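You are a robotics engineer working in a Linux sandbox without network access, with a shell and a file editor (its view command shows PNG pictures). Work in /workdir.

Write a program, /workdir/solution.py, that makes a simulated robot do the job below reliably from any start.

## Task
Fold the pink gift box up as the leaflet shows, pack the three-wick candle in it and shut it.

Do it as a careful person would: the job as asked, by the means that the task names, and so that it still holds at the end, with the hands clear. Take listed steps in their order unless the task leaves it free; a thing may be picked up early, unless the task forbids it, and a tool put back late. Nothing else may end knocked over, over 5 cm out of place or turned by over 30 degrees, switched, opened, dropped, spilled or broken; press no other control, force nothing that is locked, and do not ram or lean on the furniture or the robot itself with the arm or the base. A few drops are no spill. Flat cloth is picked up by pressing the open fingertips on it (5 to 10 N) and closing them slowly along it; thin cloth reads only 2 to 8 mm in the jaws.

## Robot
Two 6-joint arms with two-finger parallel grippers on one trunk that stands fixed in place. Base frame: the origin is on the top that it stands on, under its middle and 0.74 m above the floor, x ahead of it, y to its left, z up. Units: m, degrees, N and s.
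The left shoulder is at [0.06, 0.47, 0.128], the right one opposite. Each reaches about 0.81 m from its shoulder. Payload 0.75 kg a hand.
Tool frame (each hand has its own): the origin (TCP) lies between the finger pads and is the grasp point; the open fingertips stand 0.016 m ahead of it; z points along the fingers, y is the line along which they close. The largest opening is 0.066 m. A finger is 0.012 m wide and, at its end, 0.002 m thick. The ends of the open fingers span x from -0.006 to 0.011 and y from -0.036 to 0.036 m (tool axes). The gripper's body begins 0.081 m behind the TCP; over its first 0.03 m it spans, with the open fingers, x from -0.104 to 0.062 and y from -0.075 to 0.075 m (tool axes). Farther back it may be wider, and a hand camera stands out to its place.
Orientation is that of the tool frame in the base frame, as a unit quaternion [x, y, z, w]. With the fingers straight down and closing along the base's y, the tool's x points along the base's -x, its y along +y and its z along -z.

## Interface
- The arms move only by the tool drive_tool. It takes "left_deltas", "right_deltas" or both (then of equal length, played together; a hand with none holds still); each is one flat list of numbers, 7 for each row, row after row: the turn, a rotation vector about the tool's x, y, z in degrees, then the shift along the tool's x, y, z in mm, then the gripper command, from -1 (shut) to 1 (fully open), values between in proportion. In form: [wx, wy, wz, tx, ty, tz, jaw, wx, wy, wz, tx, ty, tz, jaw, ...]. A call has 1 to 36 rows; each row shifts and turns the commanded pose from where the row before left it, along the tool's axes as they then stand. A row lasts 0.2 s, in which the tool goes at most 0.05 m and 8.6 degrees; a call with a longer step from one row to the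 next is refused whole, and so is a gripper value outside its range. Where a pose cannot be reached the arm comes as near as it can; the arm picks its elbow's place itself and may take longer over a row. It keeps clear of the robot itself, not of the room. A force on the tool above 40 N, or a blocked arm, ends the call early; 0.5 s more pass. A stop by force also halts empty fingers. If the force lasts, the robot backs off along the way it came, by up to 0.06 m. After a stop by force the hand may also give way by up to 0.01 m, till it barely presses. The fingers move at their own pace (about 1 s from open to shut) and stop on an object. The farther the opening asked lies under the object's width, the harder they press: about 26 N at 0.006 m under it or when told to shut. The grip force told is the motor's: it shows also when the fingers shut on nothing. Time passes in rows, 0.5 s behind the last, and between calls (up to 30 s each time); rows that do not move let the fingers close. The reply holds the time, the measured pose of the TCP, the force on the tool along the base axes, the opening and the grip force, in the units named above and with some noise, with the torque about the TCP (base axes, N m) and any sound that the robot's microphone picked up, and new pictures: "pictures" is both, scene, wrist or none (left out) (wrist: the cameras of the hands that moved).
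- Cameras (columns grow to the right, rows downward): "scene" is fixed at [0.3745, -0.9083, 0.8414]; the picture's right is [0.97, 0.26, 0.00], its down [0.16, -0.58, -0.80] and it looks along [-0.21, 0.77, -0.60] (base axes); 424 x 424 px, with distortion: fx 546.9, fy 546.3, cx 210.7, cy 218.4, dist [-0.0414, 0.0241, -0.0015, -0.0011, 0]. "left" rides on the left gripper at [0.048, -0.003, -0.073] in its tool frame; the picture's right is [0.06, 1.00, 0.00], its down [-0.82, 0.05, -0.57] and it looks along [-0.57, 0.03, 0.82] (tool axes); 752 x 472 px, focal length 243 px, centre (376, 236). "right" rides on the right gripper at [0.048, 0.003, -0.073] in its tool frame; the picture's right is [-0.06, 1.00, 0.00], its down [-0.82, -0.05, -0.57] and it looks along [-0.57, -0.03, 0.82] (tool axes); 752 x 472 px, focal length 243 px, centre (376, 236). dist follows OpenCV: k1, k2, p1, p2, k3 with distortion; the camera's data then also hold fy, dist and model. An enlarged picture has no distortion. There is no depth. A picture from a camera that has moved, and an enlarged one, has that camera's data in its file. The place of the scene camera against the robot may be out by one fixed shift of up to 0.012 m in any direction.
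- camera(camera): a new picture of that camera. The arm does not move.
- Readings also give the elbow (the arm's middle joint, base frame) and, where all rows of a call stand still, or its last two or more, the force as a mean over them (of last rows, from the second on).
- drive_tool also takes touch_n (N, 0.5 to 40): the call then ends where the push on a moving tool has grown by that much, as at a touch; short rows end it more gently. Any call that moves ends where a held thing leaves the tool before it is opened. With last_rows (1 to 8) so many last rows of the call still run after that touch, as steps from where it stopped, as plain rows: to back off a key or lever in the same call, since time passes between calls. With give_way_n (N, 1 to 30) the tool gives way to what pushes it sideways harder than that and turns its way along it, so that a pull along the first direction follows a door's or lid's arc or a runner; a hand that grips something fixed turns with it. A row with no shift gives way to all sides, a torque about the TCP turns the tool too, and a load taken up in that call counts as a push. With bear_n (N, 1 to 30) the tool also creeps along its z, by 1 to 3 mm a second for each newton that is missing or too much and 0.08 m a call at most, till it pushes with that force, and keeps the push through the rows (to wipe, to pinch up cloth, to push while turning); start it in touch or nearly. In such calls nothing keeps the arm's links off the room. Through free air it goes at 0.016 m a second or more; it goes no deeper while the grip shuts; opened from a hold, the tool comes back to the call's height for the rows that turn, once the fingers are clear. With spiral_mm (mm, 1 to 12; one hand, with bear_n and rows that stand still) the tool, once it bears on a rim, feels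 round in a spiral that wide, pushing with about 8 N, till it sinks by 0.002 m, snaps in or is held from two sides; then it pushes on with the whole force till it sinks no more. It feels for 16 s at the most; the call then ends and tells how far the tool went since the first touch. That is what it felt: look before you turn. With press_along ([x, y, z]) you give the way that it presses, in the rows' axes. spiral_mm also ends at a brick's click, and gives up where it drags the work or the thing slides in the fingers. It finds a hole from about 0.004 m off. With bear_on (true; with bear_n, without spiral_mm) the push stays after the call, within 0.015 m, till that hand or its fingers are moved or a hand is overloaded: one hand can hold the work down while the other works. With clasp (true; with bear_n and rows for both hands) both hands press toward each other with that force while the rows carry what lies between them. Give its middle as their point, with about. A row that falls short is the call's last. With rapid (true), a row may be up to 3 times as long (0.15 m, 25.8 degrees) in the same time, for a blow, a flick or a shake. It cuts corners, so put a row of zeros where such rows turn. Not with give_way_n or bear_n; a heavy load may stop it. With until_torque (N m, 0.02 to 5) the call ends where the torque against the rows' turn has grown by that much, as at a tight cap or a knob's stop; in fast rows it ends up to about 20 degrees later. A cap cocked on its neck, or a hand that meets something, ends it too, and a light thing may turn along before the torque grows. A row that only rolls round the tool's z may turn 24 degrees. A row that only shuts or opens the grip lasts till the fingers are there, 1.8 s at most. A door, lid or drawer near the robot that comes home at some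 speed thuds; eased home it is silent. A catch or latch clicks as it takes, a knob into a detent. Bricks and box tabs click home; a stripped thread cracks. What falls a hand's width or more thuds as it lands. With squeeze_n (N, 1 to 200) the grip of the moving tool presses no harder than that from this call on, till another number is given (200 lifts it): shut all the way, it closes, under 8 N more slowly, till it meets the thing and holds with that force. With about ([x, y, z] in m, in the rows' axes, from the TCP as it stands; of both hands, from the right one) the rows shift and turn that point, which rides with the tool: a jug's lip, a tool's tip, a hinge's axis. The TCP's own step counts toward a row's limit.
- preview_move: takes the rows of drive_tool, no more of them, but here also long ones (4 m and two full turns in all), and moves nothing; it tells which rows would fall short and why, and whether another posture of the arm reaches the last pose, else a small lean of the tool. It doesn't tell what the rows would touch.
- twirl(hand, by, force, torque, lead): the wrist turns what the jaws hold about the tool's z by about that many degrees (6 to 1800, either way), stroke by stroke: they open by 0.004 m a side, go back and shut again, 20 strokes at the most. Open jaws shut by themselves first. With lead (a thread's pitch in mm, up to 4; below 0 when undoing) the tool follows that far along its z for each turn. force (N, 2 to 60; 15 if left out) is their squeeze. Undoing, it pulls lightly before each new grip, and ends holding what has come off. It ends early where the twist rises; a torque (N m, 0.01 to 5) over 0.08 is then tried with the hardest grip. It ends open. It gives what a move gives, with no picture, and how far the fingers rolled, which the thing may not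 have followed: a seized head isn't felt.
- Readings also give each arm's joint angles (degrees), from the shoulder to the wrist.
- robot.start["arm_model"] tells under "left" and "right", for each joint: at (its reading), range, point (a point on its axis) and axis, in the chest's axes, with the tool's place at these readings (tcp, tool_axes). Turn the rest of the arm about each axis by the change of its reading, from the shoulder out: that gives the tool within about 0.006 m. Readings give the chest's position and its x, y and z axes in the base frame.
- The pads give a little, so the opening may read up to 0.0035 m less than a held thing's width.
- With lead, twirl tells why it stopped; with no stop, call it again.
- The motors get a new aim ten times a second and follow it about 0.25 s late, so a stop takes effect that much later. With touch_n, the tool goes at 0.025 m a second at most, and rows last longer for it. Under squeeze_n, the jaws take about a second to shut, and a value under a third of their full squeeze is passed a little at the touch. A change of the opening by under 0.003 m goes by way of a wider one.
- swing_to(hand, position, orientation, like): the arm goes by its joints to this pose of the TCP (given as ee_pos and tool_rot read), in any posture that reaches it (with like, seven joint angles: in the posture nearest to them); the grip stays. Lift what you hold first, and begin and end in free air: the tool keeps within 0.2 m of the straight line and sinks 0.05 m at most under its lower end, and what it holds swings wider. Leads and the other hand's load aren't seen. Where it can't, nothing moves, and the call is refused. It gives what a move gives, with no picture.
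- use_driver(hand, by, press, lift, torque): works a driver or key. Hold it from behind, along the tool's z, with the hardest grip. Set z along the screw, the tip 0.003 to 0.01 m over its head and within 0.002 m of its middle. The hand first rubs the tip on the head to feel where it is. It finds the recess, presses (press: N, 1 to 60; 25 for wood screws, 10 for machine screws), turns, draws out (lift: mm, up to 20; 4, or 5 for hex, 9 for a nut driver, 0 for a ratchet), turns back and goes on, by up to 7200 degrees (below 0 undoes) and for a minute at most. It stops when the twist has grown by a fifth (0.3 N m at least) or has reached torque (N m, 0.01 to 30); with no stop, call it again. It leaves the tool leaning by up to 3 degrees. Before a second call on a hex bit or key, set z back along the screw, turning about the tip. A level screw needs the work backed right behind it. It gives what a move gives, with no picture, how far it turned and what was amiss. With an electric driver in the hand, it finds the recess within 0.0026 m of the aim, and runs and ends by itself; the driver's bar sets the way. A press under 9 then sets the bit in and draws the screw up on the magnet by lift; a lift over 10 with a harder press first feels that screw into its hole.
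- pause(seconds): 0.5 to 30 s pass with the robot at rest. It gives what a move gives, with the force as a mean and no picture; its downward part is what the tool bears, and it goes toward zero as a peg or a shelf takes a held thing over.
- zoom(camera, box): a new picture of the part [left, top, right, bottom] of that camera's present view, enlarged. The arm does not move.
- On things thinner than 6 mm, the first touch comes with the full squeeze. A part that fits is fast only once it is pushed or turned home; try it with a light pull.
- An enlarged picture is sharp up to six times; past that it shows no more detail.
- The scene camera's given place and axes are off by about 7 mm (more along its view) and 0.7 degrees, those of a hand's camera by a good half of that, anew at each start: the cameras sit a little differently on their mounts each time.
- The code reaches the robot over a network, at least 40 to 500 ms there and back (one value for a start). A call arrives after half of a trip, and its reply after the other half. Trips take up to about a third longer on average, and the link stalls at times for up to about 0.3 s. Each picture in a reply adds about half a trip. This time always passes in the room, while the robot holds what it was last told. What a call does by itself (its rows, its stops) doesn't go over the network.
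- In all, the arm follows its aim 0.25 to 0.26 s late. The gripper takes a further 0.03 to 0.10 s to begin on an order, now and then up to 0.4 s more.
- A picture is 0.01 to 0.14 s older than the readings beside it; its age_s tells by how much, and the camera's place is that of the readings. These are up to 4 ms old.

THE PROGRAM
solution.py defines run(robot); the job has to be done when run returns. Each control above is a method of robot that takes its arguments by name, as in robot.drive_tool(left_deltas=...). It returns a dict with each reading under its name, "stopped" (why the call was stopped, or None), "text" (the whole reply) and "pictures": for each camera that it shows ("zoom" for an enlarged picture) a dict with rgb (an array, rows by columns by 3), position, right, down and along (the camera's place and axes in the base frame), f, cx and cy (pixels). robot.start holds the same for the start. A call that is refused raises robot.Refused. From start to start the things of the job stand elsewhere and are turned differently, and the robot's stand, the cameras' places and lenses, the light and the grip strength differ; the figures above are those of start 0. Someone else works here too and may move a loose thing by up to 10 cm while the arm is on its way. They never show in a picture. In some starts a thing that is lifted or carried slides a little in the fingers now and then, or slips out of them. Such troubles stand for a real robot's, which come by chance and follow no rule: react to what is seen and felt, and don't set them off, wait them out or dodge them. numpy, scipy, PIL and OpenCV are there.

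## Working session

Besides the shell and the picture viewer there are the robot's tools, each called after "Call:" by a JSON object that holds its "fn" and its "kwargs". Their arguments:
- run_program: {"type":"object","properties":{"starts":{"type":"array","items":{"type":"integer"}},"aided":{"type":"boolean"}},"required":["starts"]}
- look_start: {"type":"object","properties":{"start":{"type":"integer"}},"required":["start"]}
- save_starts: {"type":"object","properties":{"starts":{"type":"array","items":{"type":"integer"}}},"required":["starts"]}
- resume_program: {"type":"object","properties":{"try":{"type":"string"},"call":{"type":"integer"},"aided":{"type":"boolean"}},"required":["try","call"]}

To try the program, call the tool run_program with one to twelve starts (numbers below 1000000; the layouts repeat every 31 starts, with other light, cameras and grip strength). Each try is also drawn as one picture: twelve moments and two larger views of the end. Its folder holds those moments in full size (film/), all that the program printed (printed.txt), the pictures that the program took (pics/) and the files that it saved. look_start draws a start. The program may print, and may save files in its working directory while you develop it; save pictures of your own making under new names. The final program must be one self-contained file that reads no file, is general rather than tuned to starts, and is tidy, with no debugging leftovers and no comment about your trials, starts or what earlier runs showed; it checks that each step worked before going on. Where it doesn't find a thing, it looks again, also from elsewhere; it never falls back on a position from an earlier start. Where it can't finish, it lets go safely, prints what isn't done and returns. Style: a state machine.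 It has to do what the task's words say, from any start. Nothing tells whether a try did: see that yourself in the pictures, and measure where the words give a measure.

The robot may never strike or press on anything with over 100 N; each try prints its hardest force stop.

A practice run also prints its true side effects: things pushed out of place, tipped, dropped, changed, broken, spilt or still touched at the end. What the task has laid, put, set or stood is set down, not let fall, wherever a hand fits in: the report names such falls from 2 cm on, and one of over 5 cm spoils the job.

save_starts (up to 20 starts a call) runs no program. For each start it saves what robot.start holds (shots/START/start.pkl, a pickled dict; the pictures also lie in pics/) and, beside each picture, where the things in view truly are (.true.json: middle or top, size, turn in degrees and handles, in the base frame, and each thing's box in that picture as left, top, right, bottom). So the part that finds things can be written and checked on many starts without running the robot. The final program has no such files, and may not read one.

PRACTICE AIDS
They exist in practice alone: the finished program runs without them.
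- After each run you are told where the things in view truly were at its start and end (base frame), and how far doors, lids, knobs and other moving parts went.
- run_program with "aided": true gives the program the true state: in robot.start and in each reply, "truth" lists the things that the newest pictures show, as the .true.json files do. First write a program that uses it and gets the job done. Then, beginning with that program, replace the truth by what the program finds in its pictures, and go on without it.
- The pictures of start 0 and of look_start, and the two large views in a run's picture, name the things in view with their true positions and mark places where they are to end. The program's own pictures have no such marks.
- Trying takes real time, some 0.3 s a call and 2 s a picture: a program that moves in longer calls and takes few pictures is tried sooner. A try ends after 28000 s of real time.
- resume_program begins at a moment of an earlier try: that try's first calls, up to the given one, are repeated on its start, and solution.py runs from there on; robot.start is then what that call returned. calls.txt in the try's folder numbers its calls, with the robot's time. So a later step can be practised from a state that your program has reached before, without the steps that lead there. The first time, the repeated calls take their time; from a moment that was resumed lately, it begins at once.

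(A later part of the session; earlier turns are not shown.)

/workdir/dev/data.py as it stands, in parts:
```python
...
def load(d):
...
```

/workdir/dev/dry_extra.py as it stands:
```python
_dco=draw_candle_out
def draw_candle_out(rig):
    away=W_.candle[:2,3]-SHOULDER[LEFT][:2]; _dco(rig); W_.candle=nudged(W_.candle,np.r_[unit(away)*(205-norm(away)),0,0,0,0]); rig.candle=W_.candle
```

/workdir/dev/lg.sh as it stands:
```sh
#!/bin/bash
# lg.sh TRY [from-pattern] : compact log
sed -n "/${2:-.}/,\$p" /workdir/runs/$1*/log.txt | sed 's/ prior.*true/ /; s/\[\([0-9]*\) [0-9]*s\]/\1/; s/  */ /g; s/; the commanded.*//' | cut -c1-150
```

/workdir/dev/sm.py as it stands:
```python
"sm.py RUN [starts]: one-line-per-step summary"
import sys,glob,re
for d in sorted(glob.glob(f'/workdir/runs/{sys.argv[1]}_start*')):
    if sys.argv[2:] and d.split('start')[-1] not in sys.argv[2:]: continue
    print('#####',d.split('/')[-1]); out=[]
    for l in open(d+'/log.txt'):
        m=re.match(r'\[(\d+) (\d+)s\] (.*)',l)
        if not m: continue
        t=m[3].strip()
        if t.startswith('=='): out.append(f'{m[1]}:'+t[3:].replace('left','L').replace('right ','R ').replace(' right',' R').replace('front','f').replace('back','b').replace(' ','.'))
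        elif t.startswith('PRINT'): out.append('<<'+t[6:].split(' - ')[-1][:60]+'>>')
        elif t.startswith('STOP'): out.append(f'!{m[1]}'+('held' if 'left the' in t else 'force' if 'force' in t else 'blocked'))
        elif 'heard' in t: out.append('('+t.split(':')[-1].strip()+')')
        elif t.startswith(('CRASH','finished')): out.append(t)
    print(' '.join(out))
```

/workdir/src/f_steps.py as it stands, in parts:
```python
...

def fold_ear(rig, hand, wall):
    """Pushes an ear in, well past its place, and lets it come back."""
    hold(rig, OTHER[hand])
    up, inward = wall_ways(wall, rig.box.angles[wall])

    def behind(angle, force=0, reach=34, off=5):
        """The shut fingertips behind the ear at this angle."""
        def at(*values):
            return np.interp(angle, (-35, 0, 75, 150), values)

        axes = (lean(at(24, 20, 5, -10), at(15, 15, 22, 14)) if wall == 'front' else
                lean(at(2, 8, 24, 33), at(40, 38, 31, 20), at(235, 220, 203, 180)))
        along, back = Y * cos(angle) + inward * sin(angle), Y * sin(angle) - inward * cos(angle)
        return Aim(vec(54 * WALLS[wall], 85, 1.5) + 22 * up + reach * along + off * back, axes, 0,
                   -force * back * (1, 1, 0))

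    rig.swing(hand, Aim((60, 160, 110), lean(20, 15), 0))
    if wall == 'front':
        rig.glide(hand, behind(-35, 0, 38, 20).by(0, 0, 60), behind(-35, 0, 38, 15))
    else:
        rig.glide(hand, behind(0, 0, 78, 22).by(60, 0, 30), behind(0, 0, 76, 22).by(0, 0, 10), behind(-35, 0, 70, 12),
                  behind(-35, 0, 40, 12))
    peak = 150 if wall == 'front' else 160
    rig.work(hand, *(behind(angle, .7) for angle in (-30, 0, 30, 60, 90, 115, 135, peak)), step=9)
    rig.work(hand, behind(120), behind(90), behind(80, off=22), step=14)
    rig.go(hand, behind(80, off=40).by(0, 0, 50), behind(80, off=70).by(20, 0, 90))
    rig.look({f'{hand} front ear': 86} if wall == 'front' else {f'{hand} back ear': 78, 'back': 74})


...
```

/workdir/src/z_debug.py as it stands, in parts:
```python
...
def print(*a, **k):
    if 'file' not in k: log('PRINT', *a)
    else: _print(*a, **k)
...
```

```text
truly, at the start (base frame, m): pink gift box middle [0.18, 0.045, 0.002], turned 111.0 degrees; three-wick candle middle [0.091, 0.285, 0.017], turned 37.0 degrees; pink gift box inside top [0.176, 0.043, 0.003], turned 111.0 degrees; pink gift box left front ear middle [0.292, -0.029, 0.002], turned to -0.0 degrees (shut 90.0, open 0.0); pink gift box front wall middle [0.255, 0.073, 0.002], turned to 0.0 degrees (shut 90.0, open 0.0); pink gift box left outer wall middle [0.22, -0.063, 0.002], turned to -0.0 degrees (shut 90.0, open 0.0); pink gift box left wall top middle [0.231, -0.091, 0.002], turned to 0.0 degrees (shut 90.0, open 0.0); pink gift box left inner wall middle [0.241, -0.118, 0.002], turned to 0.0 degrees (shut 90.0, open 0.0); pink gift box left back ear middle [0.144, -0.085, 0.002], turned to 0.0 degrees (shut 90.0, open 0.0); pink gift box back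 wall middle [0.104, 0.016, 0.002], turned to -0.0 degrees (shut 90.0, open 0.0); pink gift box right front ear middle [0.215, 0.174, 0.002], turned to -0.0 degrees (shut 90.0, open 0.0); pink gift box left lid wing middle [0.063, -0.102, 0.002], turned to 0.0 degrees (shut 90.0, open 0.0); pink gift box lid middle [0.03, -0.012, 0.002], turned to -0.0 degrees (shut 90.0, open 0.0); pink gift box tuck flap middle [-0.04, -0.039, 0.002], turned to -0.0 degrees (shut 90.0, open 0.0)
truly, at the end (base frame, m): pink gift box middle [0.218, -0.002, 0.001], turned 90.0 degrees; pink gift box left wall top middle [0.218, -0.087, 0.054], turned to 89.7 degrees (shut 90.0, open 0.0); pink gift box right wall top middle [0.218, 0.083, 0.054], turned to 90.8 degrees (shut 90.0, open 0.0); pink gift box left outer wall middle [0.218, -0.09, 0.028], turned to 89.5 degrees (shut 90.0, open 0.0); pink gift box right outer wall middle [0.218, 0.087, 0.028], turned to 89.5 degrees (shut 90.0, open 0.0); pink gift box left lid wing middle [0.217, -0.079, 0.033], turned to 88.8 degrees (shut 90.0, open 0.0); pink gift box right lid wing middle [0.218, 0.076, 0.033], turned to 88.7 degrees (shut 90.0, open 0.0); pink gift box left inner wall middle [0.218, -0.083, 0.028], turned to 89.6 degrees (shut 90.0, open 0.0); pink gift box right inner wall middle [0.218, 0.08, 0.028], turned to 88.5 degrees (shut 90.0, open 0.0); pink gift box lid middle [0.218, -0.002, 0.052], turned to 91.1 degrees (shut 90.0, open 0.0); pink gift box front wall middle [0.272, -0.002, 0.028], turned to 89.0 degrees (shut 90.0, open 0.0); pink gift box tuck flap middle [0.269, -0.002, 0.027], turned to 88.4 degrees (shut 90.0, open 0.0); pink gift box back wall middle [0.165, -0.002, 0.028], turned to 91.4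 degrees (shut 90.0, open 0.0)
truly, parts that move: pink gift box left front ear turns from 90 (shut) to 0 (open) degrees: -0 at the start, -26.5 to 166.2 on the way, 89.5 at the end; pink gift box front wall turns from 90 (shut) to 0 (open) degrees: 0 at the start, 0 to 137.6 on the way, 89 at the end; pink gift box left outer wall turns from 90 (shut) to 0 (open) degrees: -0 at the start, -0.1 to 90.5 on the way, 89.5 at the end; pink gift box left wall top turns from 90 (shut) to 0 (open) degrees: 0 at the start, 0 to 98.7 on the way, 89.7 at the end; pink gift box left inner wall turns from 90 (shut) to 0 (open) degrees: 0 at the start, -0.1 to 104.7 on the way, 89.6 at the end; pink gift box left back ear turns from 90 (shut) to 0 (open) degrees: 0 at the start, -31.3 to 160.2 on the way, 89.5 at the end; pink gift box back wall turns from 90 (shut) to 0 (open) degrees: -0 at the start, -0 to 150.7 on the way, 91.4 at the end; pink gift box right front ear turns from 90 (shut) to 0 (open) degrees: -0 at the start, -1.9 to 171.1 on the way, 89.5 at the end

start 110: the program ran to its end; ended at 1116 s after 480 calls; force stops 1, the hardest at 40 N; side effects: none; picture: runs/094_start110/film.png
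truly, at the start (base frame, m): pink gift box middle [0.159, 0.041, 0.002], turned 64.0 degrees; three-wick candle middle [0.202, 0.293, 0.019], turned -68.0 degrees; pink gift box inside top [0.155, 0.043, 0.003], turned 64.0 degrees; pink gift box right inner wall middle [0.236, 0.198, 0.002], turned to -0.0 degrees (shut 90.0, open 0.0); pink gift box right wall top middle [0.223, 0.172, 0.002], turned to -0.0 degrees (shut 90.0, open 0.0); pink gift box right outer wall middle [0.21, 0.145, 0.002], turned to 0.0 degrees (shut 90.0, open 0.0); pink gift box right back ear middle [0.136, 0.174, 0.002], turned to 0.0 degrees (shut 90.0, open 0.0); pink gift box right front ear middle [0.278, 0.104, 0.002], turned to -0.0 degrees (shut 90.0, open 0.0); pink gift box right lid wing middle [0.057, 0.198, 0.002], turned to 0.0 degrees (shut 90.0, open 0.0)
truly, at the end (base frame, m): pink gift box middle [0.217, -0.006, 0.001], turned 88.0 degrees; pink gift box left wall top middle [0.214, -0.091, 0.055], turned to 89.2 degrees (shut 90.0, open 0.0); pink gift box right wall top middle [0.22, 0.079, 0.055], turned to 88.8 degrees (shut 90.0, open 0.0); pink gift box left outer wall middle [0.214, -0.095, 0.028], turned to 89.5 degrees (shut 90.0, open 0.0); pink gift box left lid wing middle [0.214, -0.084, 0.033], turned to 88.8 degrees (shut 90.0, open 0.0); pink gift box left inner wall middle [0.214, -0.088, 0.029], turned to 90.0 degrees (shut 90.0, open 0.0); pink gift box right outer wall middle [0.22, 0.082, 0.028], turned to 89.5 degrees (shut 90.0, open 0.0); pink gift box right front ear middle [0.251, 0.078, 0.027], turned to 89.5 degrees (shut 90.0, open 0.0); pink gift box right lid wing middle [0.22, 0.071, 0.033], turned to 88.8 degrees (shut 90.0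, open 0.0); pink gift box right inner wall middle [0.22, 0.075, 0.029], turned to 90.4 degrees (shut 90.0, open 0.0); pink gift box lid middle [0.217, -0.006, 0.052], turned to 91.1 degrees (shut 90.0, open 0.0); pink gift box front wall middle [0.272, -0.008, 0.028], turned to 89.0 degrees (shut 90.0, open 0.0); pink gift box tuck flap middle [0.269, -0.008, 0.027], turned to 88.4 degrees (shut 90.0, open 0.0); pink gift box back wall middle [0.164, -0.004, 0.028], turned to 91.4 degrees (shut 90.0, open 0.0)
truly, parts that move: pink gift box right inner wall turns from 90 (shut) to 0 (open) degrees: -0 at the start, -0.1 to 106.7 on the way, 90.4 at the end; pink gift box right wall top turns from 90 (shut) to 0 (open) degrees: -0 at the start, -0.1 to 98.2 on the way, 88.8 at the end; pink gift box right outer wall turns from 90 (shut) to 0 (open) degrees: 0 at the start, -0.1 to 90.5 on the way, 89.5 at the end; pink gift box right back ear turns from 90 (shut) to 0 (open) degrees: 0 at the start, -24.9 to 155.4 on the way, 89.5 at the end; pink gift box right front ear turns from 90 (shut) to 0 (open) degrees: -0 at the start, -4.3 to 165.8 on the way, 89.5 at the end; pink gift box right lid wing turns from 90 (shut) to 0 (open) degrees: 0 at the start, 0 to 163.7 on the way, 88.8 at the end; pink gift box front wall turns from 90 (shut) to 0 (open) degrees: -0 at the start, -0 to 137.6 on the way, 89 at the end; pink gift box back wall turns from 90 (shut) to 0 (open) degrees: 0 at the start, -0.1 to 148.3 on the way, 91.4 at the end

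start 112: the program ran to its end; ended at 955 s after 444 calls; force stops 0; side effects: none; picture: runs/094_start112/film.png
truly, at the start (base frame, m): pink gift box middle [0.162, -0.088, 0.002], turned 67.0 degrees; three-wick candle middle [0.104, 0.29, 0.017], turned 36.0 degrees; pink gift box inside top [0.159, -0.086, 0.003], turned 67.0 degrees; pink gift box front wall middle [0.236, -0.118, 0.002], turned to 0.0 degrees (shut 90.0, open 0.0); pink gift box right front ear middle [0.277, -0.018, 0.002], turned to -0.0 degrees (shut 90.0, open 0.0); pink gift box left front ear middle [0.194, -0.218, 0.002], turned to -0.0 degrees (shut 90.0, open 0.0); pink gift box right outer wall middle [0.207, 0.019, 0.002], turned to -0.0 degrees (shut 90.0, open 0.0); pink gift box right wall top middle [0.218, 0.046, 0.002], turned to 0.0 degrees (shut 90.0, open 0.0); pink gift box right inner wall middle [0.229, 0.073, 0.002], turned to 0.0 degrees (shut 90.0, open 0.0); pink gift box left outer wall middle [0.118, -0.194, 0.002], turned to -0.0 degrees (shut 90.0, open 0.0); pink gift box left wall top middle [0.107, -0.221, 0.002], turned to 0.0 degrees (shut 90.0, open 0.0); pink gift box back wall middle [0.088, -0.057, 0.002], turned to -0.0 degrees (shut 90.0, open 0.0); pink gift box left inner wall middle [0.095, -0.248, 0.002], turned to 0.0 degrees (shut 90.0, open 0.0); pink gift box right back ear middle [0.131, 0.043, 0.002], turned to 0.0 degrees (shut 90.0, open 0.0); pink gift box left back ear middle [0.048, -0.157, 0.002], turned to 0.0 degrees (shut 90.0, open 0.0); pink gift box lid middle [0.015, -0.026, 0.002], turned to -0.0 degrees (shut 90.0, open 0.0)
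truly, at the end (base frame, m): pink gift box middle [0.215, -0.002, 0.001], turned 89.0 degrees; pink gift box left wall top middle [0.213, -0.087, 0.055], turned to 87.8 degrees (shut 90.0, open 0.0); pink gift box right wall top middle [0.216, 0.083, 0.055], turned to 89.1 degrees (shut 90.0, open 0.0); pink gift box left front ear middle [0.244, -0.088, 0.027], turned to 89.5 degrees (shut 90.0, open 0.0); pink gift box left outer wall middle [0.213, -0.091, 0.028], turned to 89.5 degrees (shut 90.0, open 0.0); pink gift box left lid wing middle [0.213, -0.08, 0.033], turned to 88.8 degrees (shut 90.0, open 0.0); pink gift box right outer wall middle [0.216, 0.086, 0.028], turned to 89.5 degrees (shut 90.0, open 0.0); pink gift box left inner wall middle [0.213, -0.084, 0.029], turned to 91.4 degrees (shut 90.0, open 0.0); pink gift box right front ear middle [0.247, 0.083, 0.027], turned to 89.5 degrees (shut 90.0, open 0.0); pink gift box right lid wing middle [0.216, 0.075, 0.033], turned to 88.8 degrees (shut 90.0, open 0.0); pink gift box right inner wall middle [0.216, 0.079, 0.029], turned to 90.1 degrees (shut 90.0, open 0.0); pink gift box lid middle [0.214, -0.002, 0.052], turned to 91.1 degrees (shut 90.0, open 0.0); pink gift box front wall middle [0.269, -0.003, 0.028], turned to 89.0 degrees (shut 90.0, open 0.0); pink gift box tuck flap middle [0.266, -0.003, 0.027], turned to 88.4 degrees (shut 90.0, open 0.0); pink gift box back wall middle [0.161, -0.001, 0.028], turned to 91.4 degrees (shut 90.0, open 0.0)
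truly, parts that move: pink gift box front wall turns from 90 (shut) to 0 (open) degrees: 0 at the start, 0 to 137.4 on the way, 89 at the end; pink gift box right front ear turns from 90 (shut) to 0 (open) degrees: -0 at the start, -2 to 169.8 on the way, 89.5 at the end; pink gift box left front ear turns from 90 (shut) to 0 (open) degrees: -0 at the start, -26.3 to 163.7 on the way, 89.5 at the end; pink gift box right outer wall turns from 90 (shut) to 0 (open) degrees: -0 at the start, -1.2 to 90.5 on the way, 89.5 at the end; pink gift box right wall top turns from 90 (shut) to 0 (open) degrees: 0 at the start, 0 to 98.1 on the way, 89.1 at the end; pink gift box right inner wall turns from 90 (shut) to 0 (open) degrees: 0 at the start, -0.1 to 103.8 on the way, 90.1 at the end; pink gift box left outer wall turns from 90 (shut) to 0 (open) degrees: -0 at the start, -0.1 to 90.5 on the way, 89.5 at the end; pink gift box left wall top turns from 90 (shut) to 0 (open) degrees: 0 at the start, 0 to 97.6 on the way, 87.8 at the end

start 115: the program ran to its end; ended at 854 s after 395 calls; force stops 0; side effects: none; picture: runs/094_start115/film.png
truly, at the start (base frame, m): pink gift box middle [0.162, -0.007, 0.002], turned 92.0 degrees; three-wick candle middle [0.167, 0.255, 0.019], turned -115.0 degrees; pink gift box inside top [0.158, -0.007, 0.003], turned 92.0 degrees; pink gift box front wall middle [0.242, -0.005, 0.002], turned to 0.0 degrees (shut 90.0, open 0.0); pink gift box left front ear middle [0.245, -0.113, 0.002], turned to -0.0 degrees (shut 90.0, open 0.0); pink gift box right front ear middle [0.238, 0.104, 0.002], turned to -0.0 degrees (shut 90.0, open 0.0); pink gift box left outer wall middle [0.166, -0.122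, 0.002], turned to -0.0 degrees (shut 90.0, open 0.0); pink gift box left wall top middle [0.167, -0.152, 0.002], turned to 0.0 degrees (shut 90.0, open 0.0); pink gift box left inner wall middle [0.168, -0.181, 0.002], turned to 0.0 degrees (shut 90.0, open 0.0); pink gift box right outer wall middle [0.159, 0.108, 0.002], turned to 0.0 degrees (shut 90.0, open 0.0); pink gift box right wall top middle [0.158, 0.137, 0.002], turned to -0.0 degrees (shut 90.0, open 0.0); pink gift box back wall middle [0.082, -0.01, 0.002], turned to -0.0 degrees (shut 90.0, open 0.0); pink gift box left back ear middle [0.086, -0.118, 0.002], turned to 0.0 degrees (shut 90.0, open 0.0); pink gift box right inner wall middle [0.157, 0.167, 0.002], turned to -0.0 degrees (shut 90.0, open 0.0); pink gift box right back ear middle [0.08, 0.099, 0.002], turned to -0.0 degrees (shut 90.0, open 0.0); pink gift box lid middle [0.003, -0.012, 0.002], turned to -0.0 degrees (shut 90.0, open 0.0)
truly, at the end (base frame, m): pink gift box middle [0.21, -0.006, 0.001], turned 90.0 degrees; pink gift box left wall top middle [0.21, -0.092, 0.055], turned to 89.5 degrees (shut 90.0, open 0.0); pink gift box right wall top middle [0.211, 0.079, 0.055], turned to 88.7 degrees (shut 90.0, open 0.0); pink gift box left front ear middle [0.241, -0.092, 0.027], turned to 89.5 degrees (shut 90.0, open 0.0); pink gift box left outer wall middle [0.21, -0.095, 0.028], turned to 89.5 degrees (shut 90.0, open 0.0); pink gift box left lid wing middle [0.21, -0.084, 0.033], turned to 88.8 degrees (shut 90.0, open 0.0); pink gift box left inner wall middle [0.21, -0.088, 0.029], turned to 89.8 degrees (shut 90.0, open 0.0); pink gift box right outer wall middle [0.211, 0.082, 0.028], turned to 89.5 degrees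 (shut 90.0, open 0.0); pink gift box right front ear middle [0.242, 0.079, 0.027], turned to 89.5 degrees (shut 90.0, open 0.0); pink gift box right lid wing middle [0.211, 0.071, 0.033], turned to 88.8 degrees (shut 90.0, open 0.0); pink gift box right inner wall middle [0.211, 0.075, 0.029], turned to 90.5 degrees (shut 90.0, open 0.0); pink gift box lid middle [0.21, -0.006, 0.052], turned to 91.1 degrees (shut 90.0, open 0.0); pink gift box front wall middle [0.265, -0.007, 0.028], turned to 89.0 degrees (shut 90.0, open 0.0); pink gift box tuck flap middle [0.262, -0.007, 0.027], turned to 88.4 degrees (shut 90.0, open 0.0); pink gift box back wall middle [0.157, -0.006, 0.028], turned to 91.4 degrees (shut 90.0, open 0.0)
truly, parts that move: pink gift box front wall turns from 90 (shut) to 0 (open) degrees: 0 at the start, 0 to 137.6 on the way, 89 at the end; pink gift box left front ear turns from 90 (shut) to 0 (open) degrees: -0 at the start, -26.1 to 162.7 on the way, 89.5 at the end; pink gift box right front ear turns from 90 (shut) to 0 (open) degrees: -0 at the start, -1.9 to 165.5 on the way, 89.5 at the end; pink gift box left outer wall turns from 90 (shut) to 0 (open) degrees: -0 at the start, -0 to 90.5 on the way, 89.5 at the end; pink gift box left wall top turns from 90 (shut) to 0 (open) degrees: 0 at the start, -0.1 to 98.5 on the way, 89.5 at the end; pink gift box left inner wall turns from 90 (shut) to 0 (open) degrees: 0 at the start, 0 to 108.5 on the way, 89.8 at the end; pink gift box right outer wall turns from 90 (shut) to 0 (open) degrees: 0 at the start, -0.2 to 90.5 on the way, 89.5 at the end; pink gift box right wall top turns from 90 (shut) to 0 (open) degrees: -0 at the start, -0 to 98.3 on the way, 88.7 at the end

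start 122: the program ran to its end; ended at 896 s after 429 calls; force stops 0; side effects: gift trough was dropped, not set down; three-wick candle was let fall 7 cm into its place; picture: runs/094_start122/film.png
truly, at the start (base frame, m): pink gift box middle [0.222, -0.014, 0.002], turned 89.0 degrees; three-wick candle middle [0.108, 0.269, 0.017], turned 28.0 degrees; pink gift box inside top [0.218, -0.014, 0.003], turned 89.0 degrees; pink gift box left front ear middle [0.3, -0.123, 0.002], turned to -0.0 degrees (shut 90.0, open 0.0); pink gift box front wall middle [0.302, -0.014, 0.002], turned to 0.0 degrees (shut 90.0, open 0.0); pink gift box left outer wall middle [0.22, -0.129, 0.002], turned to -0.0 degrees (shut 90.0, open 0.0); pink gift box left wall top middle [0.22, -0.158, 0.002], turned to 0.0 degrees (shut 90.0, open 0.0); pink gift box right front ear middle [0.302, 0.094, 0.002], turned to -0.0 degrees (shut 90.0, open 0.0); pink gift box left inner wall middle [0.22, -0.188, 0.002], turned to 0.0 degrees (shut 90.0, open 0.0); pink gift box left back ear middle [0.141, -0.121, 0.002], turned to 0.0 degrees (shut 90.0, open 0.0); pink gift box right outer wall middle [0.223, 0.101, 0.002], turned to -0.0 degrees (shut 90.0, open 0.0); pink gift box back wall middle [0.141, -0.013, 0.002], turned to -0.0 degrees (shut 90.0, open 0.0); pink gift box right wall top middle [0.223, 0.131, 0.002], turned to 0.0 degrees (shut 90.0, open 0.0); pink gift box right inner wall middle [0.223, 0.161, 0.002], turned to 0.0 degrees (shut 90.0, open 0.0); pink gift box right back ear middle [0.143, 0.096, 0.002], turned to 0.0 degrees (shut 90.0, open 0.0); pink gift box left lid wing middle [0.06, -0.108, 0.002], turned to 0.0 degrees (shut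 90.0, open 0.0)
truly, at the end (base frame, m): pink gift box left wall top middle [0.221, -0.087, 0.054], turned to 89.6 degrees (shut 90.0, open 0.0); pink gift box right wall top middle [0.223, 0.083, 0.054], turned to 90.3 degrees (shut 90.0, open 0.0); pink gift box left front ear middle [0.252, -0.088, 0.027], turned to 89.5 degrees (shut 90.0, open 0.0); pink gift box left outer wall middle [0.221, -0.091, 0.028], turned to 89.5 degrees (shut 90.0, open 0.0); pink gift box right outer wall middle [0.223, 0.086, 0.028], turned to 89.5 degrees (shut 90.0, open 0.0); pink gift box left lid wing middle [0.221, -0.079, 0.033], turned to 88.8 degrees (shut 90.0, open 0.0); pink gift box left inner wall middle [0.221, -0.083, 0.028], turned to 89.6 degrees (shut 90.0, open 0.0); pink gift box right lid wing middle [0.223, 0.075, 0.033], turned to 88.8 degrees (shut 90.0, open 0.0); pink gift box right inner wall middle [0.223, 0.079, 0.028], turned to 88.9 degrees (shut 90.0, open 0.0); pink gift box lid middle [0.222, -0.002, 0.052], turned to 91.1 degrees (shut 90.0, open 0.0); pink gift box front wall middle [0.277, -0.003, 0.028], turned to 89.0 degrees (shut 90.0, open 0.0); pink gift box tuck flap middle [0.274, -0.003, 0.027], turned to 88.4 degrees (shut 90.0, open 0.0); pink gift box back wall middle [0.169, -0.001, 0.028], turned to 91.4 degrees (shut 90.0, open 0.0)
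truly, parts that move: pink gift box left front ear turns from 90 (shut) to 0 (open) degrees: -0 at the start, -26.4 to 162.3 on the way, 89.5 at the end; pink gift box front wall turns from 90 (shut) to 0 (open) degrees: 0 at the start, 0 to 137.4 on the way, 89 at the end; pink gift box left outer wall turns from 90 (shut) to 0 (open) degrees: -0 at the start, -0.1 to 90.5 on the way, 89.5 at the end; pink gift box left wall top turns from 90 (shut) to 0 (open) degrees: 0 at the start, 0 to 98.7 on the way, 89.6 at the end; pink gift box right front ear turns from 90 (shut) to 0 (open) degrees: -0 at the start, -1.7 to 167.7 on the way, 89.5 at the end; pink gift box left inner wall turns from 90 (shut) to 0 (open) degrees: 0 at the start, -0.1 to 100.3 on the way, 89.6 at the end; pink gift box left back ear turns from 90 (shut) to 0 (open) degrees: 0 at the start, -26.1 to 161 on the way, 89.5 at the end; pink gift box right outer wall turns from 90 (shut) to 0 (open) degrees: -0 at the start, -0.6 to 90.5 on the way, 89.5 at the end

start 123: the program ran to its end; ended at 952 s after 416 calls; force stops 0; side effects: none; picture: runs/094_start123/film.png
truly, at the start (base frame, m): pink gift box middle [0.161, -0.074, 0.002], turned 87.0 degrees; three-wick candle middle [0.099, 0.256, 0.017], turned -150.0 degrees; pink gift box inside top [0.157, -0.074, 0.003], turned 87.0 degrees; pink gift box front wall middle [0.241, -0.079, 0.002], turned to 0.0 degrees (shut 90.0, open 0.0); pink gift box left front ear middle [0.234, -0.187, 0.002], turned to -0.0 degrees (shut 90.0, open 0.0); pink gift box right front ear middle [0.247, 0.029, 0.002], turned to -0.0 degrees (shut 90.0, open 0.0); pink gift box left outer wall middle [0.154, -0.189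, 0.002], turned to -0.0 degrees (shut 90.0, open 0.0); pink gift box right outer wall middle [0.168, 0.04, 0.002], turned to -0.0 degrees (shut 90.0, open 0.0); pink gift box right inner wall middle [0.171, 0.099, 0.002], turned to 0.0 degrees (shut 90.0, open 0.0); pink gift box left wall top middle [0.153, -0.219, 0.002], turned to 0.0 degrees (shut 90.0, open 0.0); pink gift box right wall top middle [0.17, 0.07, 0.002], turned to 0.0 degrees (shut 90.0, open 0.0); pink gift box left inner wall middle [0.151, -0.248, 0.002], turned to 0.0 degrees (shut 90.0, open 0.0); pink gift box back wall middle [0.081, -0.07, 0.002], turned to -0.0 degrees (shut 90.0, open 0.0); pink gift box left back ear middle [0.076, -0.178, 0.002], turned to 0.0 degrees (shut 90.0, open 0.0); pink gift box right back ear middle [0.089, 0.039, 0.002], turned to 0.0 degrees (shut 90.0, open 0.0); pink gift box lid middle [0.002, -0.065, 0.002], turned to -0.0 degrees (shut 90.0, open 0.0)
truly, at the end (base frame, m): pink gift box middle [0.216, -0.008, 0.001], turned 91.0 degrees; pink gift box left wall top middle [0.217, -0.093, 0.055], turned to 88.3 degrees (shut 90.0, open 0.0); pink gift box right wall top middle [0.215, 0.077, 0.055], turned to 87.6 degrees (shut 90.0, open 0.0); pink gift box left outer wall middle [0.217, -0.096, 0.028], turned to 89.5 degrees (shut 90.0, open 0.0); pink gift box left lid wing middle [0.217, -0.085, 0.033], turned to 88.8 degrees (shut 90.0, open 0.0); pink gift box left inner wall middle [0.217, -0.089, 0.029], turned to 90.9 degrees (shut 90.0, open 0.0); pink gift box right front ear middle [0.246, 0.078, 0.027], turned to 89.5 degrees (shut 90.0, open 0.0); pink gift box right outer wall middle [0.215, 0.081, 0.028], turned to 89.5 degrees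 (shut 90.0, open 0.0); pink gift box right lid wing middle [0.215, 0.07, 0.033], turned to 88.8 degrees (shut 90.0, open 0.0); pink gift box right inner wall middle [0.215, 0.074, 0.029], turned to 91.6 degrees (shut 90.0, open 0.0); pink gift box lid middle [0.216, -0.008, 0.052], turned to 91.1 degrees (shut 90.0, open 0.0); pink gift box front wall middle [0.271, -0.007, 0.028], turned to 89.0 degrees (shut 90.0, open 0.0); pink gift box tuck flap middle [0.268, -0.007, 0.027], turned to 88.4 degrees (shut 90.0, open 0.0)
truly, parts that move: pink gift box front wall turns from 90 (shut) to 0 (open) degrees: 0 at the start, 0 to 137.6 on the way, 89 at the end; pink gift box left front ear turns from 90 (shut) to 0 (open) degrees: -0 at the start, -25.9 to 164.7 on the way, 89.5 at the end; pink gift box right front ear turns from 90 (shut) to 0 (open) degrees: -0 at the start, -2 to 170.3 on the way, 89.5 at the end; pink gift box left outer wall turns from 90 (shut) to 0 (open) degrees: -0 at the start, -0.1 to 90.5 on the way, 89.5 at the end; pink gift box right outer wall turns from 90 (shut) to 0 (open) degrees: -0 at the start, -0.2 to 90.5 on the way, 89.5 at the end; pink gift box right inner wall turns from 90 (shut) to 0 (open) degrees: 0 at the start, 0 to 108.6 on the way, 91.6 at the end; pink gift box left wall top turns from 90 (shut) to 0 (open) degrees: 0 at the start, 0 to 98.5 on the way, 88.3 at the end; pink gift box right wall top turns from 90 (shut) to 0 (open) degrees: 0 at the start, 0 to 98.6 on the way, 87.6 at the end
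```

```bash
cd /workdir; python3 dev/sm.py 094 | sed 's/finished.*//; s/<<The candle is packed and the box is shut.>>/OK/; s/fold_ear/fe/g; s/[0-9]*:find_blank //; s/(click)//g'; grep -c SHORT runs/094_*/log.txt | tr '\n' ' '
```

```text
##### 094_start103
17:find_candle 22:drag_blank 35:survey_again 48:flip_ear.f 62:raise_wall.f 80:slide_to_b_station 92:flip_ear.b 106:raise_wall.b 137:fe.L.f 153:fe.L.b 161:fe.R.f 179:fe.R.b 187:right_b_wall.R 195:raise_side.R 206:right_b_wall.R 214:roll_side.R (click, click) 227:seat_side.R 237:raise_side.L 258:roll_side.L (click, click) 271:seat_side.L 281:push_candle_out 296:pack_candle 320:bend_flap.L.wing 335:fold_wing.L 343:bend_flap.R.wing 360:fold_wing.R 368:bend_flap.R.tuck 376:shut_lid.R !385held 398:end OK 
##### 094_start110
17:find_candle 21:park_candle 42:drag_blank 55:survey_again 68:flip_ear.f 90:flip_ear.f 104:drag_blank 117:raise_wall.f 135:slide_to_b_station 147:flip_ear.b 169:raise_wall.b 200:drag_blank !204force 220:drag_blank <<drag_blank: the box has moved>> 223:recover 231:fe.L.f 247:fe.L.b 255:fe.R.f 273:fe.R.b 281:right_b_wall.R 289:raise_side.R 300:right_b_wall.R 308:roll_side.R !315held !316held (click, click) 324:seat_side.R 334:raise_side.L 355:roll_side.L (click, click) 368:seat_side.L 378:pack_candle 404:bend_flap.L.wing 419:fold_wing.L 427:bend_flap.R.wing 444:fold_wing.R 452:bend_flap.R.tuck 460:shut_lid.R 480:end OK 
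##### 094_start112
17:find_candle 21:drag_blank 34:push_candle_out 47:park_candle 68:survey_again 81:flip_ear.f 103:raise_wall.f 121:slide_to_b_station 133:flip_ear.b 147:raise_wall.b 178:fe.L.f 194:fe.L.b 202:fe.R.f 220:fe.R.b 228:right_b_wall.R 236:raise_side.R 247:right_b_wall.R 255:roll_side.R !261held !262held (click, click) 271:seat_side.R 281:raise_side.L 302:raise_side.L 313:roll_side.L !319held !322held (click, click) 330:seat_side.L 340:pack_candle 366:bend_flap.L.wing 381:fold_wing.L 389:bend_flap.R.wing 406:fold_wing.R 414:bend_flap.R.tuck 422:shut_lid.R !431held 444:end OK 
##### 094_start115
17:find_candle 22:park_candle 43:survey_again 56:flip_ear.f 71:raise_wall.f 89:slide_to_b_station 101:flip_ear.b 116:raise_wall.b 147:fe.L.f 163:fe.L.b 171:fe.R.f 189:fe.R.b 197:right_b_wall.R 205:raise_side.R 216:right_b_wall.R 224:roll_side.R (click, click) 237:seat_side.R 247:raise_side.L 268:roll_side.L (click, click) 281:seat_side.L 291:pack_candle 317:bend_flap.L.wing 332:fold_wing.L 340:bend_flap.R.wing 357:fold_wing.R 365:bend_flap.R.tuck 373:shut_lid.R !382held 395:end OK 
##### 094_start122
17:find_candle 22:drag_blank 35:park_candle 56:survey_again 69:flip_ear.f 84:raise_wall.f 102:slide_to_b_station 114:flip_ear.b 137:raise_wall.b 168:fe.L.f 184:fe.L.b 192:fe.R.f 210:fe.R.b 218:right_b_wall.R 226:raise_side.R 237:right_b_wall.R 245:roll_side.R !252held (click, click) 260:seat_side.R 270:raise_side.L 291:roll_side.L !298held (click, click) 306:seat_side.L 316:pack_candle !332held <<pack_candle: the candle has slipped out of the fingers>> 333:recover 338:find_candle 352:bend_flap.L.wing 368:fold_wing.L 376:bend_flap.R.wing 393:fold_wing.R 401:bend_flap.R.tuck 409:shut_lid.R 429:end OK 
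##### 094_start123
17:find_candle 21:drag_blank 34:park_candle 55:survey_again 68:flip_ear.f 82:raise_wall.f 100:slide_to_b_station 112:flip_ear.b 126:raise_wall.b 157:fe.L.f 173:fe.L.b 181:fe.R.f 199:fe.R.b 207:right_b_wall.R 215:raise_side.R 226:right_b_wall.R 234:roll_side.R !239held (click, click) 249:seat_side.R 259:raise_side.L 280:roll_side.L (click, click) 293:seat_side.L 303:pack_candle 316:pack_candle 340:bend_flap.L.wing 355:fold_wing.L 363:bend_flap.R.wing 380:fold_wing.R 388:bend_flap.R.tuck 396:shut_lid.R 416:end OK 
##### 094_start93
17:find_candle 21:drag_blank 34:park_candle 45:push_candle_out 58:park_candle 79:survey_again 92:flip_ear.f 115:raise_wall.f <<raise_wall: swing_to was refused: it found no way there; not>> 116:recover 118:raise_wall.f 136:slide_to_b_station 148:flip_ear.b 163:raise_wall.b 200:fe.L.f 216:fe.L.b 224:fe.R.f 242:fe.R.b 250:right_b_wall.R 258:raise_side.R 269:right_b_wall.R 277:roll_side.R (click, click) 290:seat_side.R 300:raise_side.L 321:roll_side.L !327held (click, click) 336:seat_side.L 346:pack_candle 372:bend_flap.L.wing 387:fold_wing.L 395:bend_flap.R.wing 412:fold_wing.R 420:bend_flap.R.tuck 428:shut_lid.R 448:end OK 
##### 094_start94
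17:find_candle 22:drag_blank 35:park_candle 56:survey_again 69:flip_ear.f 84:raise_wall.f 102:slide_to_b_station 114:flip_ear.b 129:raise_wall.b 160:fe.L.f 176:fe.L.b 184:fe.R.f 202:fe.R.b 210:right_b_wall.R 218:raise_side.R 229:right_b_wall.R 237:roll_side.R (click, click) 250:seat_side.R 260:raise_side.L 281:roll_side.L (click, click) 294:seat_side.L 304:pack_candle 330:bend_flap.L.wing 345:fold_wing.L 353:bend_flap.R.wing 370:fold_wing.R 378:bend_flap.R.tuck 386:shut_lid.R 406:end OK 
##### 094_start95
17:find_candle 22:drag_blank 35:survey_again 48:flip_ear.f 63:raise_wall.f <<raise_wall: swing_to was refused: it found no way there; not>> 64:recover 66:raise_wall.f 84:slide_to_b_station 96:flip_ear.b 110:raise_wall.b 141:fe.L.f 157:fe.L.b 165:fe.R.f 183:fe.R.b 191:right_b_wall.R 199:raise_side.R 210:right_b_wall.R 218:roll_side.R (click, click) 231:seat_side.R 241:raise_side.L 262:raise_side.L 273:raise_side.L 284:raise_side.L 295:raise_side.L <<Not done: roll the sides over the ears until their tabs clic>> 
##### 094_start96
17:find_candle 22:drag_blank 35:park_candle 56:survey_again 69:flip_ear.f 83:raise_wall.f 101:slide_to_b_station 113:flip_ear.b 128:raise_wall.b 159:fe.L.f 175:fe.L.b 183:fe.R.f 201:fe.R.b 209:right_b_wall.R 217:raise_side.R 228:right_b_wall.R 236:roll_side.R (click, click) 249:seat_side.R 259:raise_side.L 280:roll_side.L (click, click) 293:seat_side.L 303:pack_candle 329:bend_flap.L.wing 344:fold_wing.L 352:bend_flap.R.wing 369:fold_wing.R 377:bend_flap.R.tuck 385:shut_lid.R 405:end OK 
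##### 094_start97
17:find_candle 22:park_candle 43:drag_blank 56:survey_again 69:flip_ear.f 83:raise_wall.f 101:slide_to_b_station 113:flip_ear.b 127:raise_wall.b 158:fe.L.f 174:fe.L.b 182:fe.R.f 200:fe.R.b 208:right_b_wall.R 216:raise_side.R 227:right_b_wall.R 235:roll_side.R (click, click) 248:seat_side.R 258:raise_side.L 279:roll_side.L (click, click) 292:seat_side.L 302:pack_candle 328:bend_flap.L.wing 343:fold_wing.L 351:bend_flap.R.wing 368:fold_wing.R 376:bend_flap.R.tuck 384:shut_lid.R 404:end OK 
##### 094_start98
17:find_candle 22:park_candle 43:drag_blank 56:survey_again 69:flip_ear.f 83:raise_wall.f 101:slide_to_b_station 113:flip_ear.b 127:raise_wall.b 158:fe.L.f 174:fe.L.b 182:fe.R.f 200:fe.R.b 208:right_b_wall.R 216:raise_side.R 227:right_b_wall.R 235:roll_side.R (click, click) 248:seat_side.R 258:raise_side.L 279:roll_side.L (click, click) 292:seat_side.L 302:pack_candle 328:bend_flap.L.wing 343:fold_wing.L 351:bend_flap.R.wing 368:fold_wing.R 376:bend_flap.R.tuck 384:shut_lid.R !393held !395held 408:end OK 
runs/094_start103/log.txt:0 runs/094_start110/log.txt:0 runs/094_start112/log.txt:0 runs/094_start115/log.txt:0 runs/094_start122/log.txt:0 runs/094_start123/log.txt:0 runs/094_start93/log.txt:0 runs/094_start94/log.txt:0 runs/094_start95/log.txt:0 runs/094_start96/log.txt:0 runs/094_start97/log.txt:0 runs/094_start98/log.txt:0 
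```

```bash
cd /workdir; dev/lg.sh 094_start122 "== pack_candle" | head -50
```

```text
316 == pack_candle
317 . let_go:1243 | r g31 e[1,-1,-1] F[8,9,0]
321 . take_candle:1551 | l g66 e[0,0,1] F[1,-3,6]
322 . sight_candle:1492 | l g66 e[0,0,0] F[1,-2,6]
322 candle got [27.0, 248.9, -60.3] 34 true ([39.0, 251.0, -61.0], 0.017, 0)
323 . take_candle:1551 | l g66 e[-1,0,0] F[2,-1,6]
324 . sight_candle:1492 | l g66 e[0,0,-1] F[-2,-3,6]
324 candle got [27.2, 249.1, -60.4] 33 true ([39.0, 251.0, -61.0], 0.017, 0)
325 . take_candle:1558 | l g66 e[1,0,0] F[-2,-3,6]
326 . take_candle:1560 | l g51 e[0,0,0] F[1,-1,6]
327 . take_candle:1561 | l g51 e[1,-1,2] F[1,1,-11]
328 . carry_candle:1579 | l g51 e[0,0,1] F[-2,-10,-5]
329 . carry_candle:1579 | l g51 e[-2,-1,0] F[-7,8,-4]
330 . pack_candle:1656 | r g66 e[-1,1,-5] F[3,1,-4]
330 confirm 0.59 apart 0.6
331 . sight_candle:1492 | l g51 e[-1,-2,0] F[-6,7,-3]
331 candle got [234.3, 250.6, -0.1] 40 true ([244.0, 250.0, -1.0], 0.024, 0)
332 STOP go stopped in row 21 (left hand): the held thing left the tool
332 . pack_candle:1663 box[223.0, -3.0, 0.0] | l g1 e[15,5,3] F[6,-15,2]
333 . pack_candle:1663 | l g0 e[3,3,-4] F[8,-21,3]
333 PRINT pack_candle: the candle has slipped out of the fingers
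333 == recover
334 . back_away:1846 | l g20 e[-1,4,-1] F[2,-8,4]
335 . back_away:1847 | l g20 e[0,1,4] F[7,-10,1]
337 . recover:1856 | l g66 e[-1,0,-1] F[4,-5,-1] | r g66 e[1,1,-4] F[1,2,-3]
338 track 3 [223.0, -3.0, 0.0] cpu 11.5 agree 0.57 
 saw tuc=0 | off 
338 == find_candle
340 . find_candle:1463 | l g66 e[0,2,-1] F[-3,3,-6]
341 . find_candle:1465 | l g66 e[0,1,-1] F[-2,1,-4]
342 candle got False False true ([238.0, 8.0, 9.0], 0.02, 0)
345 . find_candle:1463 | r g66 e[-1,2,-2] F[-2,-1,-4]
346 . find_candle:1465 | r g66 e[-1,1,-1] F[-1,-2,-7]
347 candle got False False true ([238.0, 8.0, 9.0], 0.02, 0)
350 . find_candle:1463 | l g66 e[0,2,-3] F[-4,5,-6]
351 . find_candle:1465 | l g66 e[0,2,-2] F[-5,6,-6]
352 candle got [229.8, 6.4, 9.9] 35 true ([238.0, 8.0, 9.0], 0.02, 0)
352 == bend_flap left wing
354 . hold:1256 | r g66 e[1,1,-3] F[-7,-8,-5]
354 confirm 0.54 apart 2.0
355 . hold:1257 | r g30 e[0,0,-2] F[4,4,4]
356 . hold:1258 | r g8 e[-1,0,-3] F[3,1,6]
357 . hold:1266 | r g8 e[-1,0,-2] F[5,11,19]
359 . hold:1267 | l g66 e[-1,0,-3] F[5,-6,0]
360 track 2 [223.0, -3.0, 0.0] cpu 0.4 agree 0.57 
 saw tuc=-1 | off 
362 . bend_flap:1699 | l g32 e[0,0,0] F[1,-2,7]
363 . bend_flap:1700 | l g2 e[-1,0,-2] F[-1,6,2]
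364 . bend_flap:1703 Lwin=59 | l g2 e[0,0,-2] F[4,-11,4]
365 . bend_flap:1705 Lwin=51 | l g28 e[0,-1,-2] F[-1,0,-8]
```

```bash
cd /workdir; cat > dev/cz.py <<'E'
import sys,glob,pickle,numpy as np
for d in sorted(glob.glob(f'/workdir/runs/{sys.argv[1]}_start*')):
    f=open(d+'/rec.pkl','rb'); out=[]
    while True:
        try: x=pickle.load(f)
        except EOFError: break
        if x['kind']=='move' and x['tcandle']:
            T,g=x['hands']['left']
            if 46<g<55 and any(k in (x['at'] or '') for k in('candle',)) :
                tip=T[:3,3]+T[:3,:3]@[4.5,0,16]; c=np.array(x['tcandle']['centre'])*1000
                out.append(f"{x['n']}:{c[2]:.0f}/{c[2]+17-tip[2]:.0f}"+(f"t{x['tcandle']['tilt']}" if x['tcandle']['tilt']>1 and c[2]<60 else ''))
    print(d.split('_')[-1],' '.join(out))
E
python3 dev/cz.py 094; python3 dev/cz.py 088; grep -n "PIECES" -A12 dev/dry.py | head -40
```

```text
start103 304:17/20 305:30/20 306:31/20 307:29/20 308:29/20 309:29/20 310:84/21 311:83/20 312:30/20t8 313:23/20t8
start110 29:19/21 30:33/21 31:34/20t2 32:33/21t2 33:29/21t2 34:17/20 388:17/20 389:32/20 390:33/20 391:31/20 392:31/20 393:31/20 394:84/20 395:84/20 396:29/20t8 397:23/20t8
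start112 55:17/21 56:32/21 57:31/20 58:30/20 59:28/21 60:17/20 350:17/20 351:33/20 352:33/20 353:32/20 354:32/21 355:32/21 356:84/20 357:83/20 358:28/20t8 359:23/20t7
start115 30:18/23 31:34/24 32:34/23 33:32/22 34:29/22 35:18/22 301:17/22 302:32/23 303:33/23 304:31/23 305:31/23 306:31/23 307:87/22 308:86/22 309:28/22t8 310:23/22t8
start122 43:17/18 44:31/18 45:30/18 46:30/18 47:27/19 48:17/19 326:17/18 327:33/19 328:32/18 329:24/11 330:24/11 331:24/11
start123 42:17/21 43:32/21 44:31/21 45:31/22 46:28/22 47:17/22 324:17/22 325:31/22 326:32/23 327:28/21 328:28/21 329:28/21 330:83/22 331:82/21 332:27/21t8 333:23/21t8
start93 66:17/19 67:31/19 68:31/20 69:31/19 70:28/19 71:17/20 356:17/20 357:31/20 358:32/20 359:28/19 360:28/19 361:29/20 362:81/19 363:81/19 364:29/19t8 365:23/19t8
start94 43:17/18 44:32/18 45:30/18 46:30/17 47:27/18 48:17/18 314:17/19 315:33/19 316:34/19 317:31/19 318:31/19 319:32/20 320:84/19 321:84/19 322:27/19t8 323:23/20t7
start95 
start96 43:17/23 44:33/23 45:33/24 46:33/23 47:30/23 48:18/23 313:17/18 314:31/18 315:32/19 316:30/19 317:30/19 318:30/19 319:82/18 320:82/18 321:27/18t8 322:23/18t8
start97 30:17/20 31:31/20 32:32/21 33:33/21 34:28/21 35:17/21 312:17/20 313:32/20 314:33/20 315:30/19 316:30/19 317:30/19 318:84/19 319:84/19 320:29/19t8 321:23/19t8
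start98 30:19/19t2 31:34/20t2 32:34/20t2 33:34/21t2 34:28/21t2 35:17/21 312:17/22 313:33/22 314:34/22 315:30/21 316:30/21 317:30/21 318:86/20 319:85/20 320:27/21t8 321:23/21t8
start59 42:-161/-159 43:-161/-175 44:-161/-174 45:-161/-172 46:-161/-168 47:-161/-158 312:-161/-158 313:31/19 314:32/20 315:29/18 316:29/18 317:30/19 318:77/19 319:28/18t8 320:23/18t8
start61 
start62 41:17/22 42:33/22 43:32/22 44:33/22 45:31/22 46:18/22 321:17/20 322:32/20 323:33/20 324:17/4 325:17/4 326:17/4 327:66/4 328:21/8t8 329:19/10t3
start68 86:17/16 87:32/16 88:30/16 89:30/17 90:24/17 91:17/17 354:17/20 355:31/19 356:31/19 357:24/14 358:24/13 359:24/13 360:75/14 361:24/14t8 362:22/15t5
start69 42:17/20 43:33/21 44:33/20 45:33/20 46:28/20 47:17/20 312:17/19 313:30/19 314:30/19 315:29/19 316:29/19 317:29/19 318:81/18 319:28/18t8 320:23/18t8
start70 29:19/22t2 30:35/22t2 31:35/22 32:33/21t2 33:29/21 34:17/21 365:17/20 366:32/20 367:33/21 368:28/20 369:29/21 370:29/21 371:80/20 372:28/20t8 373:23/20t8
start71 
start73 41:17/21 42:31/20 43:31/20 44:30/19 45:28/20 46:17/20 316:17/21 317:33/21 318:33/20 319:31/22 320:31/22 321:31/21 322:77/20 323:27/20t8 324:23/20t8
start75 299:17/18 300:32/18 301:32/18 302:30/19 303:30/19 304:30/19 305:78/18 306:26/18t8 307:23/19t7
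start79 28:19/21 29:33/20 30:34/20t2 31:32/20 32:27/20 33:17/20 309:17/18 310:33/18 311:33/18 312:30/19 313:30/19 314:25/19 315:17/19 332:17/23 333:32/23 334:32/23 335:33/23 336:33/23 337:30/23 338:18/23 355:17/21 356:29/21 357:30/21 358:30/21 359:30/21 360:28/21 361:17/21 378:17/21 379:30/21 380:30/20 381:30/20 382:30/20 383:28/21 384:17/20 401:17/21 402:31/21 403:32/21 404:31/21 405:31/21 406:29/21 407:17/21 424:17/21 425:31/21 426:31/21 427:31/21 428:31/21 429:29/21 430:17/21
```

```bash
cd /workdir; ls runs/094_start122/pics | sed -n '/^32[0-9]\|^33[0-9]\|^35/p' | tr '\n' ' '; ls runs/094_start122/film; sed -n 325,334p runs/094_start122/calls.txt
```

```text
320_right.json 320_right.png 325_left.json 325_left.png 326_zoom.json 326_zoom.png 337_left.json 337_left.png 338_zoom.json 338_zoom.png 353_left.json 353_left.png 354_zoom.json 354_zoom.png 356_left.json 356_left.png 00_0s.png
01_35s.png
02_69s.png
03_92s.png
04_141s.png
05_208s.png
06_290s.png
07_405s.png
08_558s.png
09_654s.png
10_776s.png
11_896s.png
325 660.6 s drive_tool
326 662.2 s drive_tool
327 663.4 s drive_tool
328 664.4 s drive_tool
329 668.2 s drive_tool
330 669.5 s drive_tool
331 670.4 s drive_tool
332 675.2 s drive_tool
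333 676.0 s drive_tool
334 677.5 s drive_tool
```

```bash
cd /workdir; grep -n -i "piece" dev/*.py | head; sed -n 1,60p dev/dry2.py | cut -c1-220
```

```text
dev/dry.py:6:def pieces(g):
dev/dry.py:16:        for k,V in pieces(g).items():
dev/dry2.py:7:def pieces(g):
dev/dry2.py:17:        for k,V in pieces(g).items():
"""dry run of solution.py with ideal vision: python3 dry2.py START [call numbers to draw] [v]"""
import sys,os,itertools,pickle,json
exec(open('/workdir/solution.py').read().split('# ==DEBUG==')[0])
from scipy.spatial import ConvexHull
LO=rad([-175,-104,2,-175,-105,-175]); HI=rad([175,70,178,175,126,175])
def bx(x,y,z): return np.array(list(itertools.product(x,y,z)),float)
def pieces(g):
    P={'rail':bx((-17,20),(-75,75),(-73,-100)),'cam':bx((20,62),(-12,12),(-71,-92)),'motor':bx((-38,28),(-30,30),(-100,-132)),
       'd405':np.array([(x,y,z) for y in(-25,25) for x,z in((-102,-95),(-113,-118),(-72,-138),(-38,-132),(-38,-114),(-58,-114))],float),'wrist':bx((-40,20),(-32,32),(-132,-220))}
    for s in(1,-1): P['f+' if s>0 else 'f-']=np.vstack([bx(x,(s*(g/2+a),s*(g/2+b)),(z,)) for x,a,b,z in(((-1,10),0,1.5,16),((-19,20),5,24,-36),((-25,28),7,26,-52),((-18,20),7,26,-73))])
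    return P
_c={}
def model(g):
    g=round(g)
    if g not in _c:
        o={}
        for k,V in pieces(g).items():
            H=ConvexHull(V); E={tuple(sorted((t[i],t[i-1]))) for t in H.simplices for i in range(3)}
            S=np.vstack([np.linspace(V[a],V[b],int(norm(V[a]-V[b])/10)+2) for a,b in E]); o[k]=(V,H.equations,S,H.simplices)
        _c[g]=o
    return _c[g]
def fill(line):
    c=np.array(line,'f4'); lo=c.min(0); hi=c.max(0); G=[p for p in itertools.product(np.arange(lo[0],hi[0],6),np.arange(lo[1],hi[1],6)) if cv2.pointPolygonTest(c,(float(p[0]),float(p[1])),False)>0]
    E=np.vstack([np.linspace(a,b,int(norm(a-b)/4)+2) for a,b in zip(c,np.roll(c,1,0))]); Q=np.vstack([E]+([G] if G else [])); return np.c_[Q,np.full(len(Q),1.5)]
PTS={k:fill(v[3]) for k,v in PANELS.items()}
CPT=np.array([(u,v,z) for u in np.linspace(-26,26,6) for v in np.linspace(-62,62,13) for z in(0,-17)])
def dist(eq,P): return (P@eq[:,:3].T+eq[:,3]).max(1).min()
def draw(st,box,views=((0,20),(90,10),(0,90)),c=(0,0,70),sc=.8,n=480):
    tris=[]; F=box.frame
    for k,T in zip(NAMES,folded(box.angles)): tris.append((carry(T,np.c_[PANELS[k][3],np.full(len(PANELS[k][3]),1.5)]),(230,150,170)))
    tris.append((carry(inverse(F)@W_.candle,bx((-26,26),(-62,62),(0,))[[0,1,3,2]]),(250,250,200)))
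    tris.append((carry(inverse(F),[(50*cos(a),50*sin(a),25) for a in range(0,360,30)]),(90,90,90)))
    for h,(T,g) in st.items():
        for k,(V,eq,S,sx) in model(g).items():
            W=carry(inverse(F)@T,V); tris+=[(W[t],(90,140,220) if h==LEFT else (110,200,110)) for t in sx]
    out=[]
    for az,el in views:
        d=np.array([cos(az)*cos(el),sin(az)*cos(el),sin(el)]); r=np.array([-sin(az),cos(az),0]); up=np.cross(d,r); im=np.full((n,n,3),255,'u1'); zb=np.full((n,n),-1e9); YY,XX=np.mgrid[:n,:n]
        for W,col in tris:
            Q=np.c_[(W-c)@r*sc+n/2,n/2-(W-c)@up*sc,W@d]; m=np.zeros((n,n),'u1'); cv2.fillPoly(m,[Q[:,:2].round().astype('i4')],1); m=m>0
            if not m.any(): continue
            a=np.linalg.lstsq(np.c_[Q[:,:2],np.ones(len(Q))],Q[:,2],rcond=None)[0]; z=np.clip(a[0]*XX[m]+a[1]*YY[m]+a[2],Q[:,2].min(),Q[:,2].max()); N=np.linalg.svd(W-W.mean(0))[2][2]
            ok=z>zb[m]; ys,xs=YY[m][ok],XX[m][ok]; zb[ys,xs]=z[ok]; im[ys,xs]=np.array(col)*(.5+.5*abs(N@unit(d+up*.7+r*.4)))
        out.append(im)
    return np.hstack(out)
class World: pass
W_=World()
class Fake:
    class Refused(Exception): pass
    def __init__(s,k):
        s.start=pickle.load(open(f'/workdir/shots/{k}/start.pkl','rb')); s.n=0; s.ims=[]; s.t=0
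        for t in json.load(open(f'/workdir/shots/{k}/pics/000_scene.true.json'))['things']:
            if t['name']=='pink gift box': W_.box=place(*np.array(t['centre'][:2])*1000,t['yaw']-90)
            if 'candle' in t['name']: W_.candle=pose(origin=(0,0,34))@place(*np.array(t['centre'][:2])*1000,t['yaw']-90)
        W_.held=None
def where():
    f=sys._getframe(2); o=[]
    while f and f.f_code.co_name!='run':
        if 'rig' in f.f_locals and f.f_code.co_name[0]!='<': o.append(f'{f.f_code.co_name}:{f.f_lineno}')
        f=f.f_back
```

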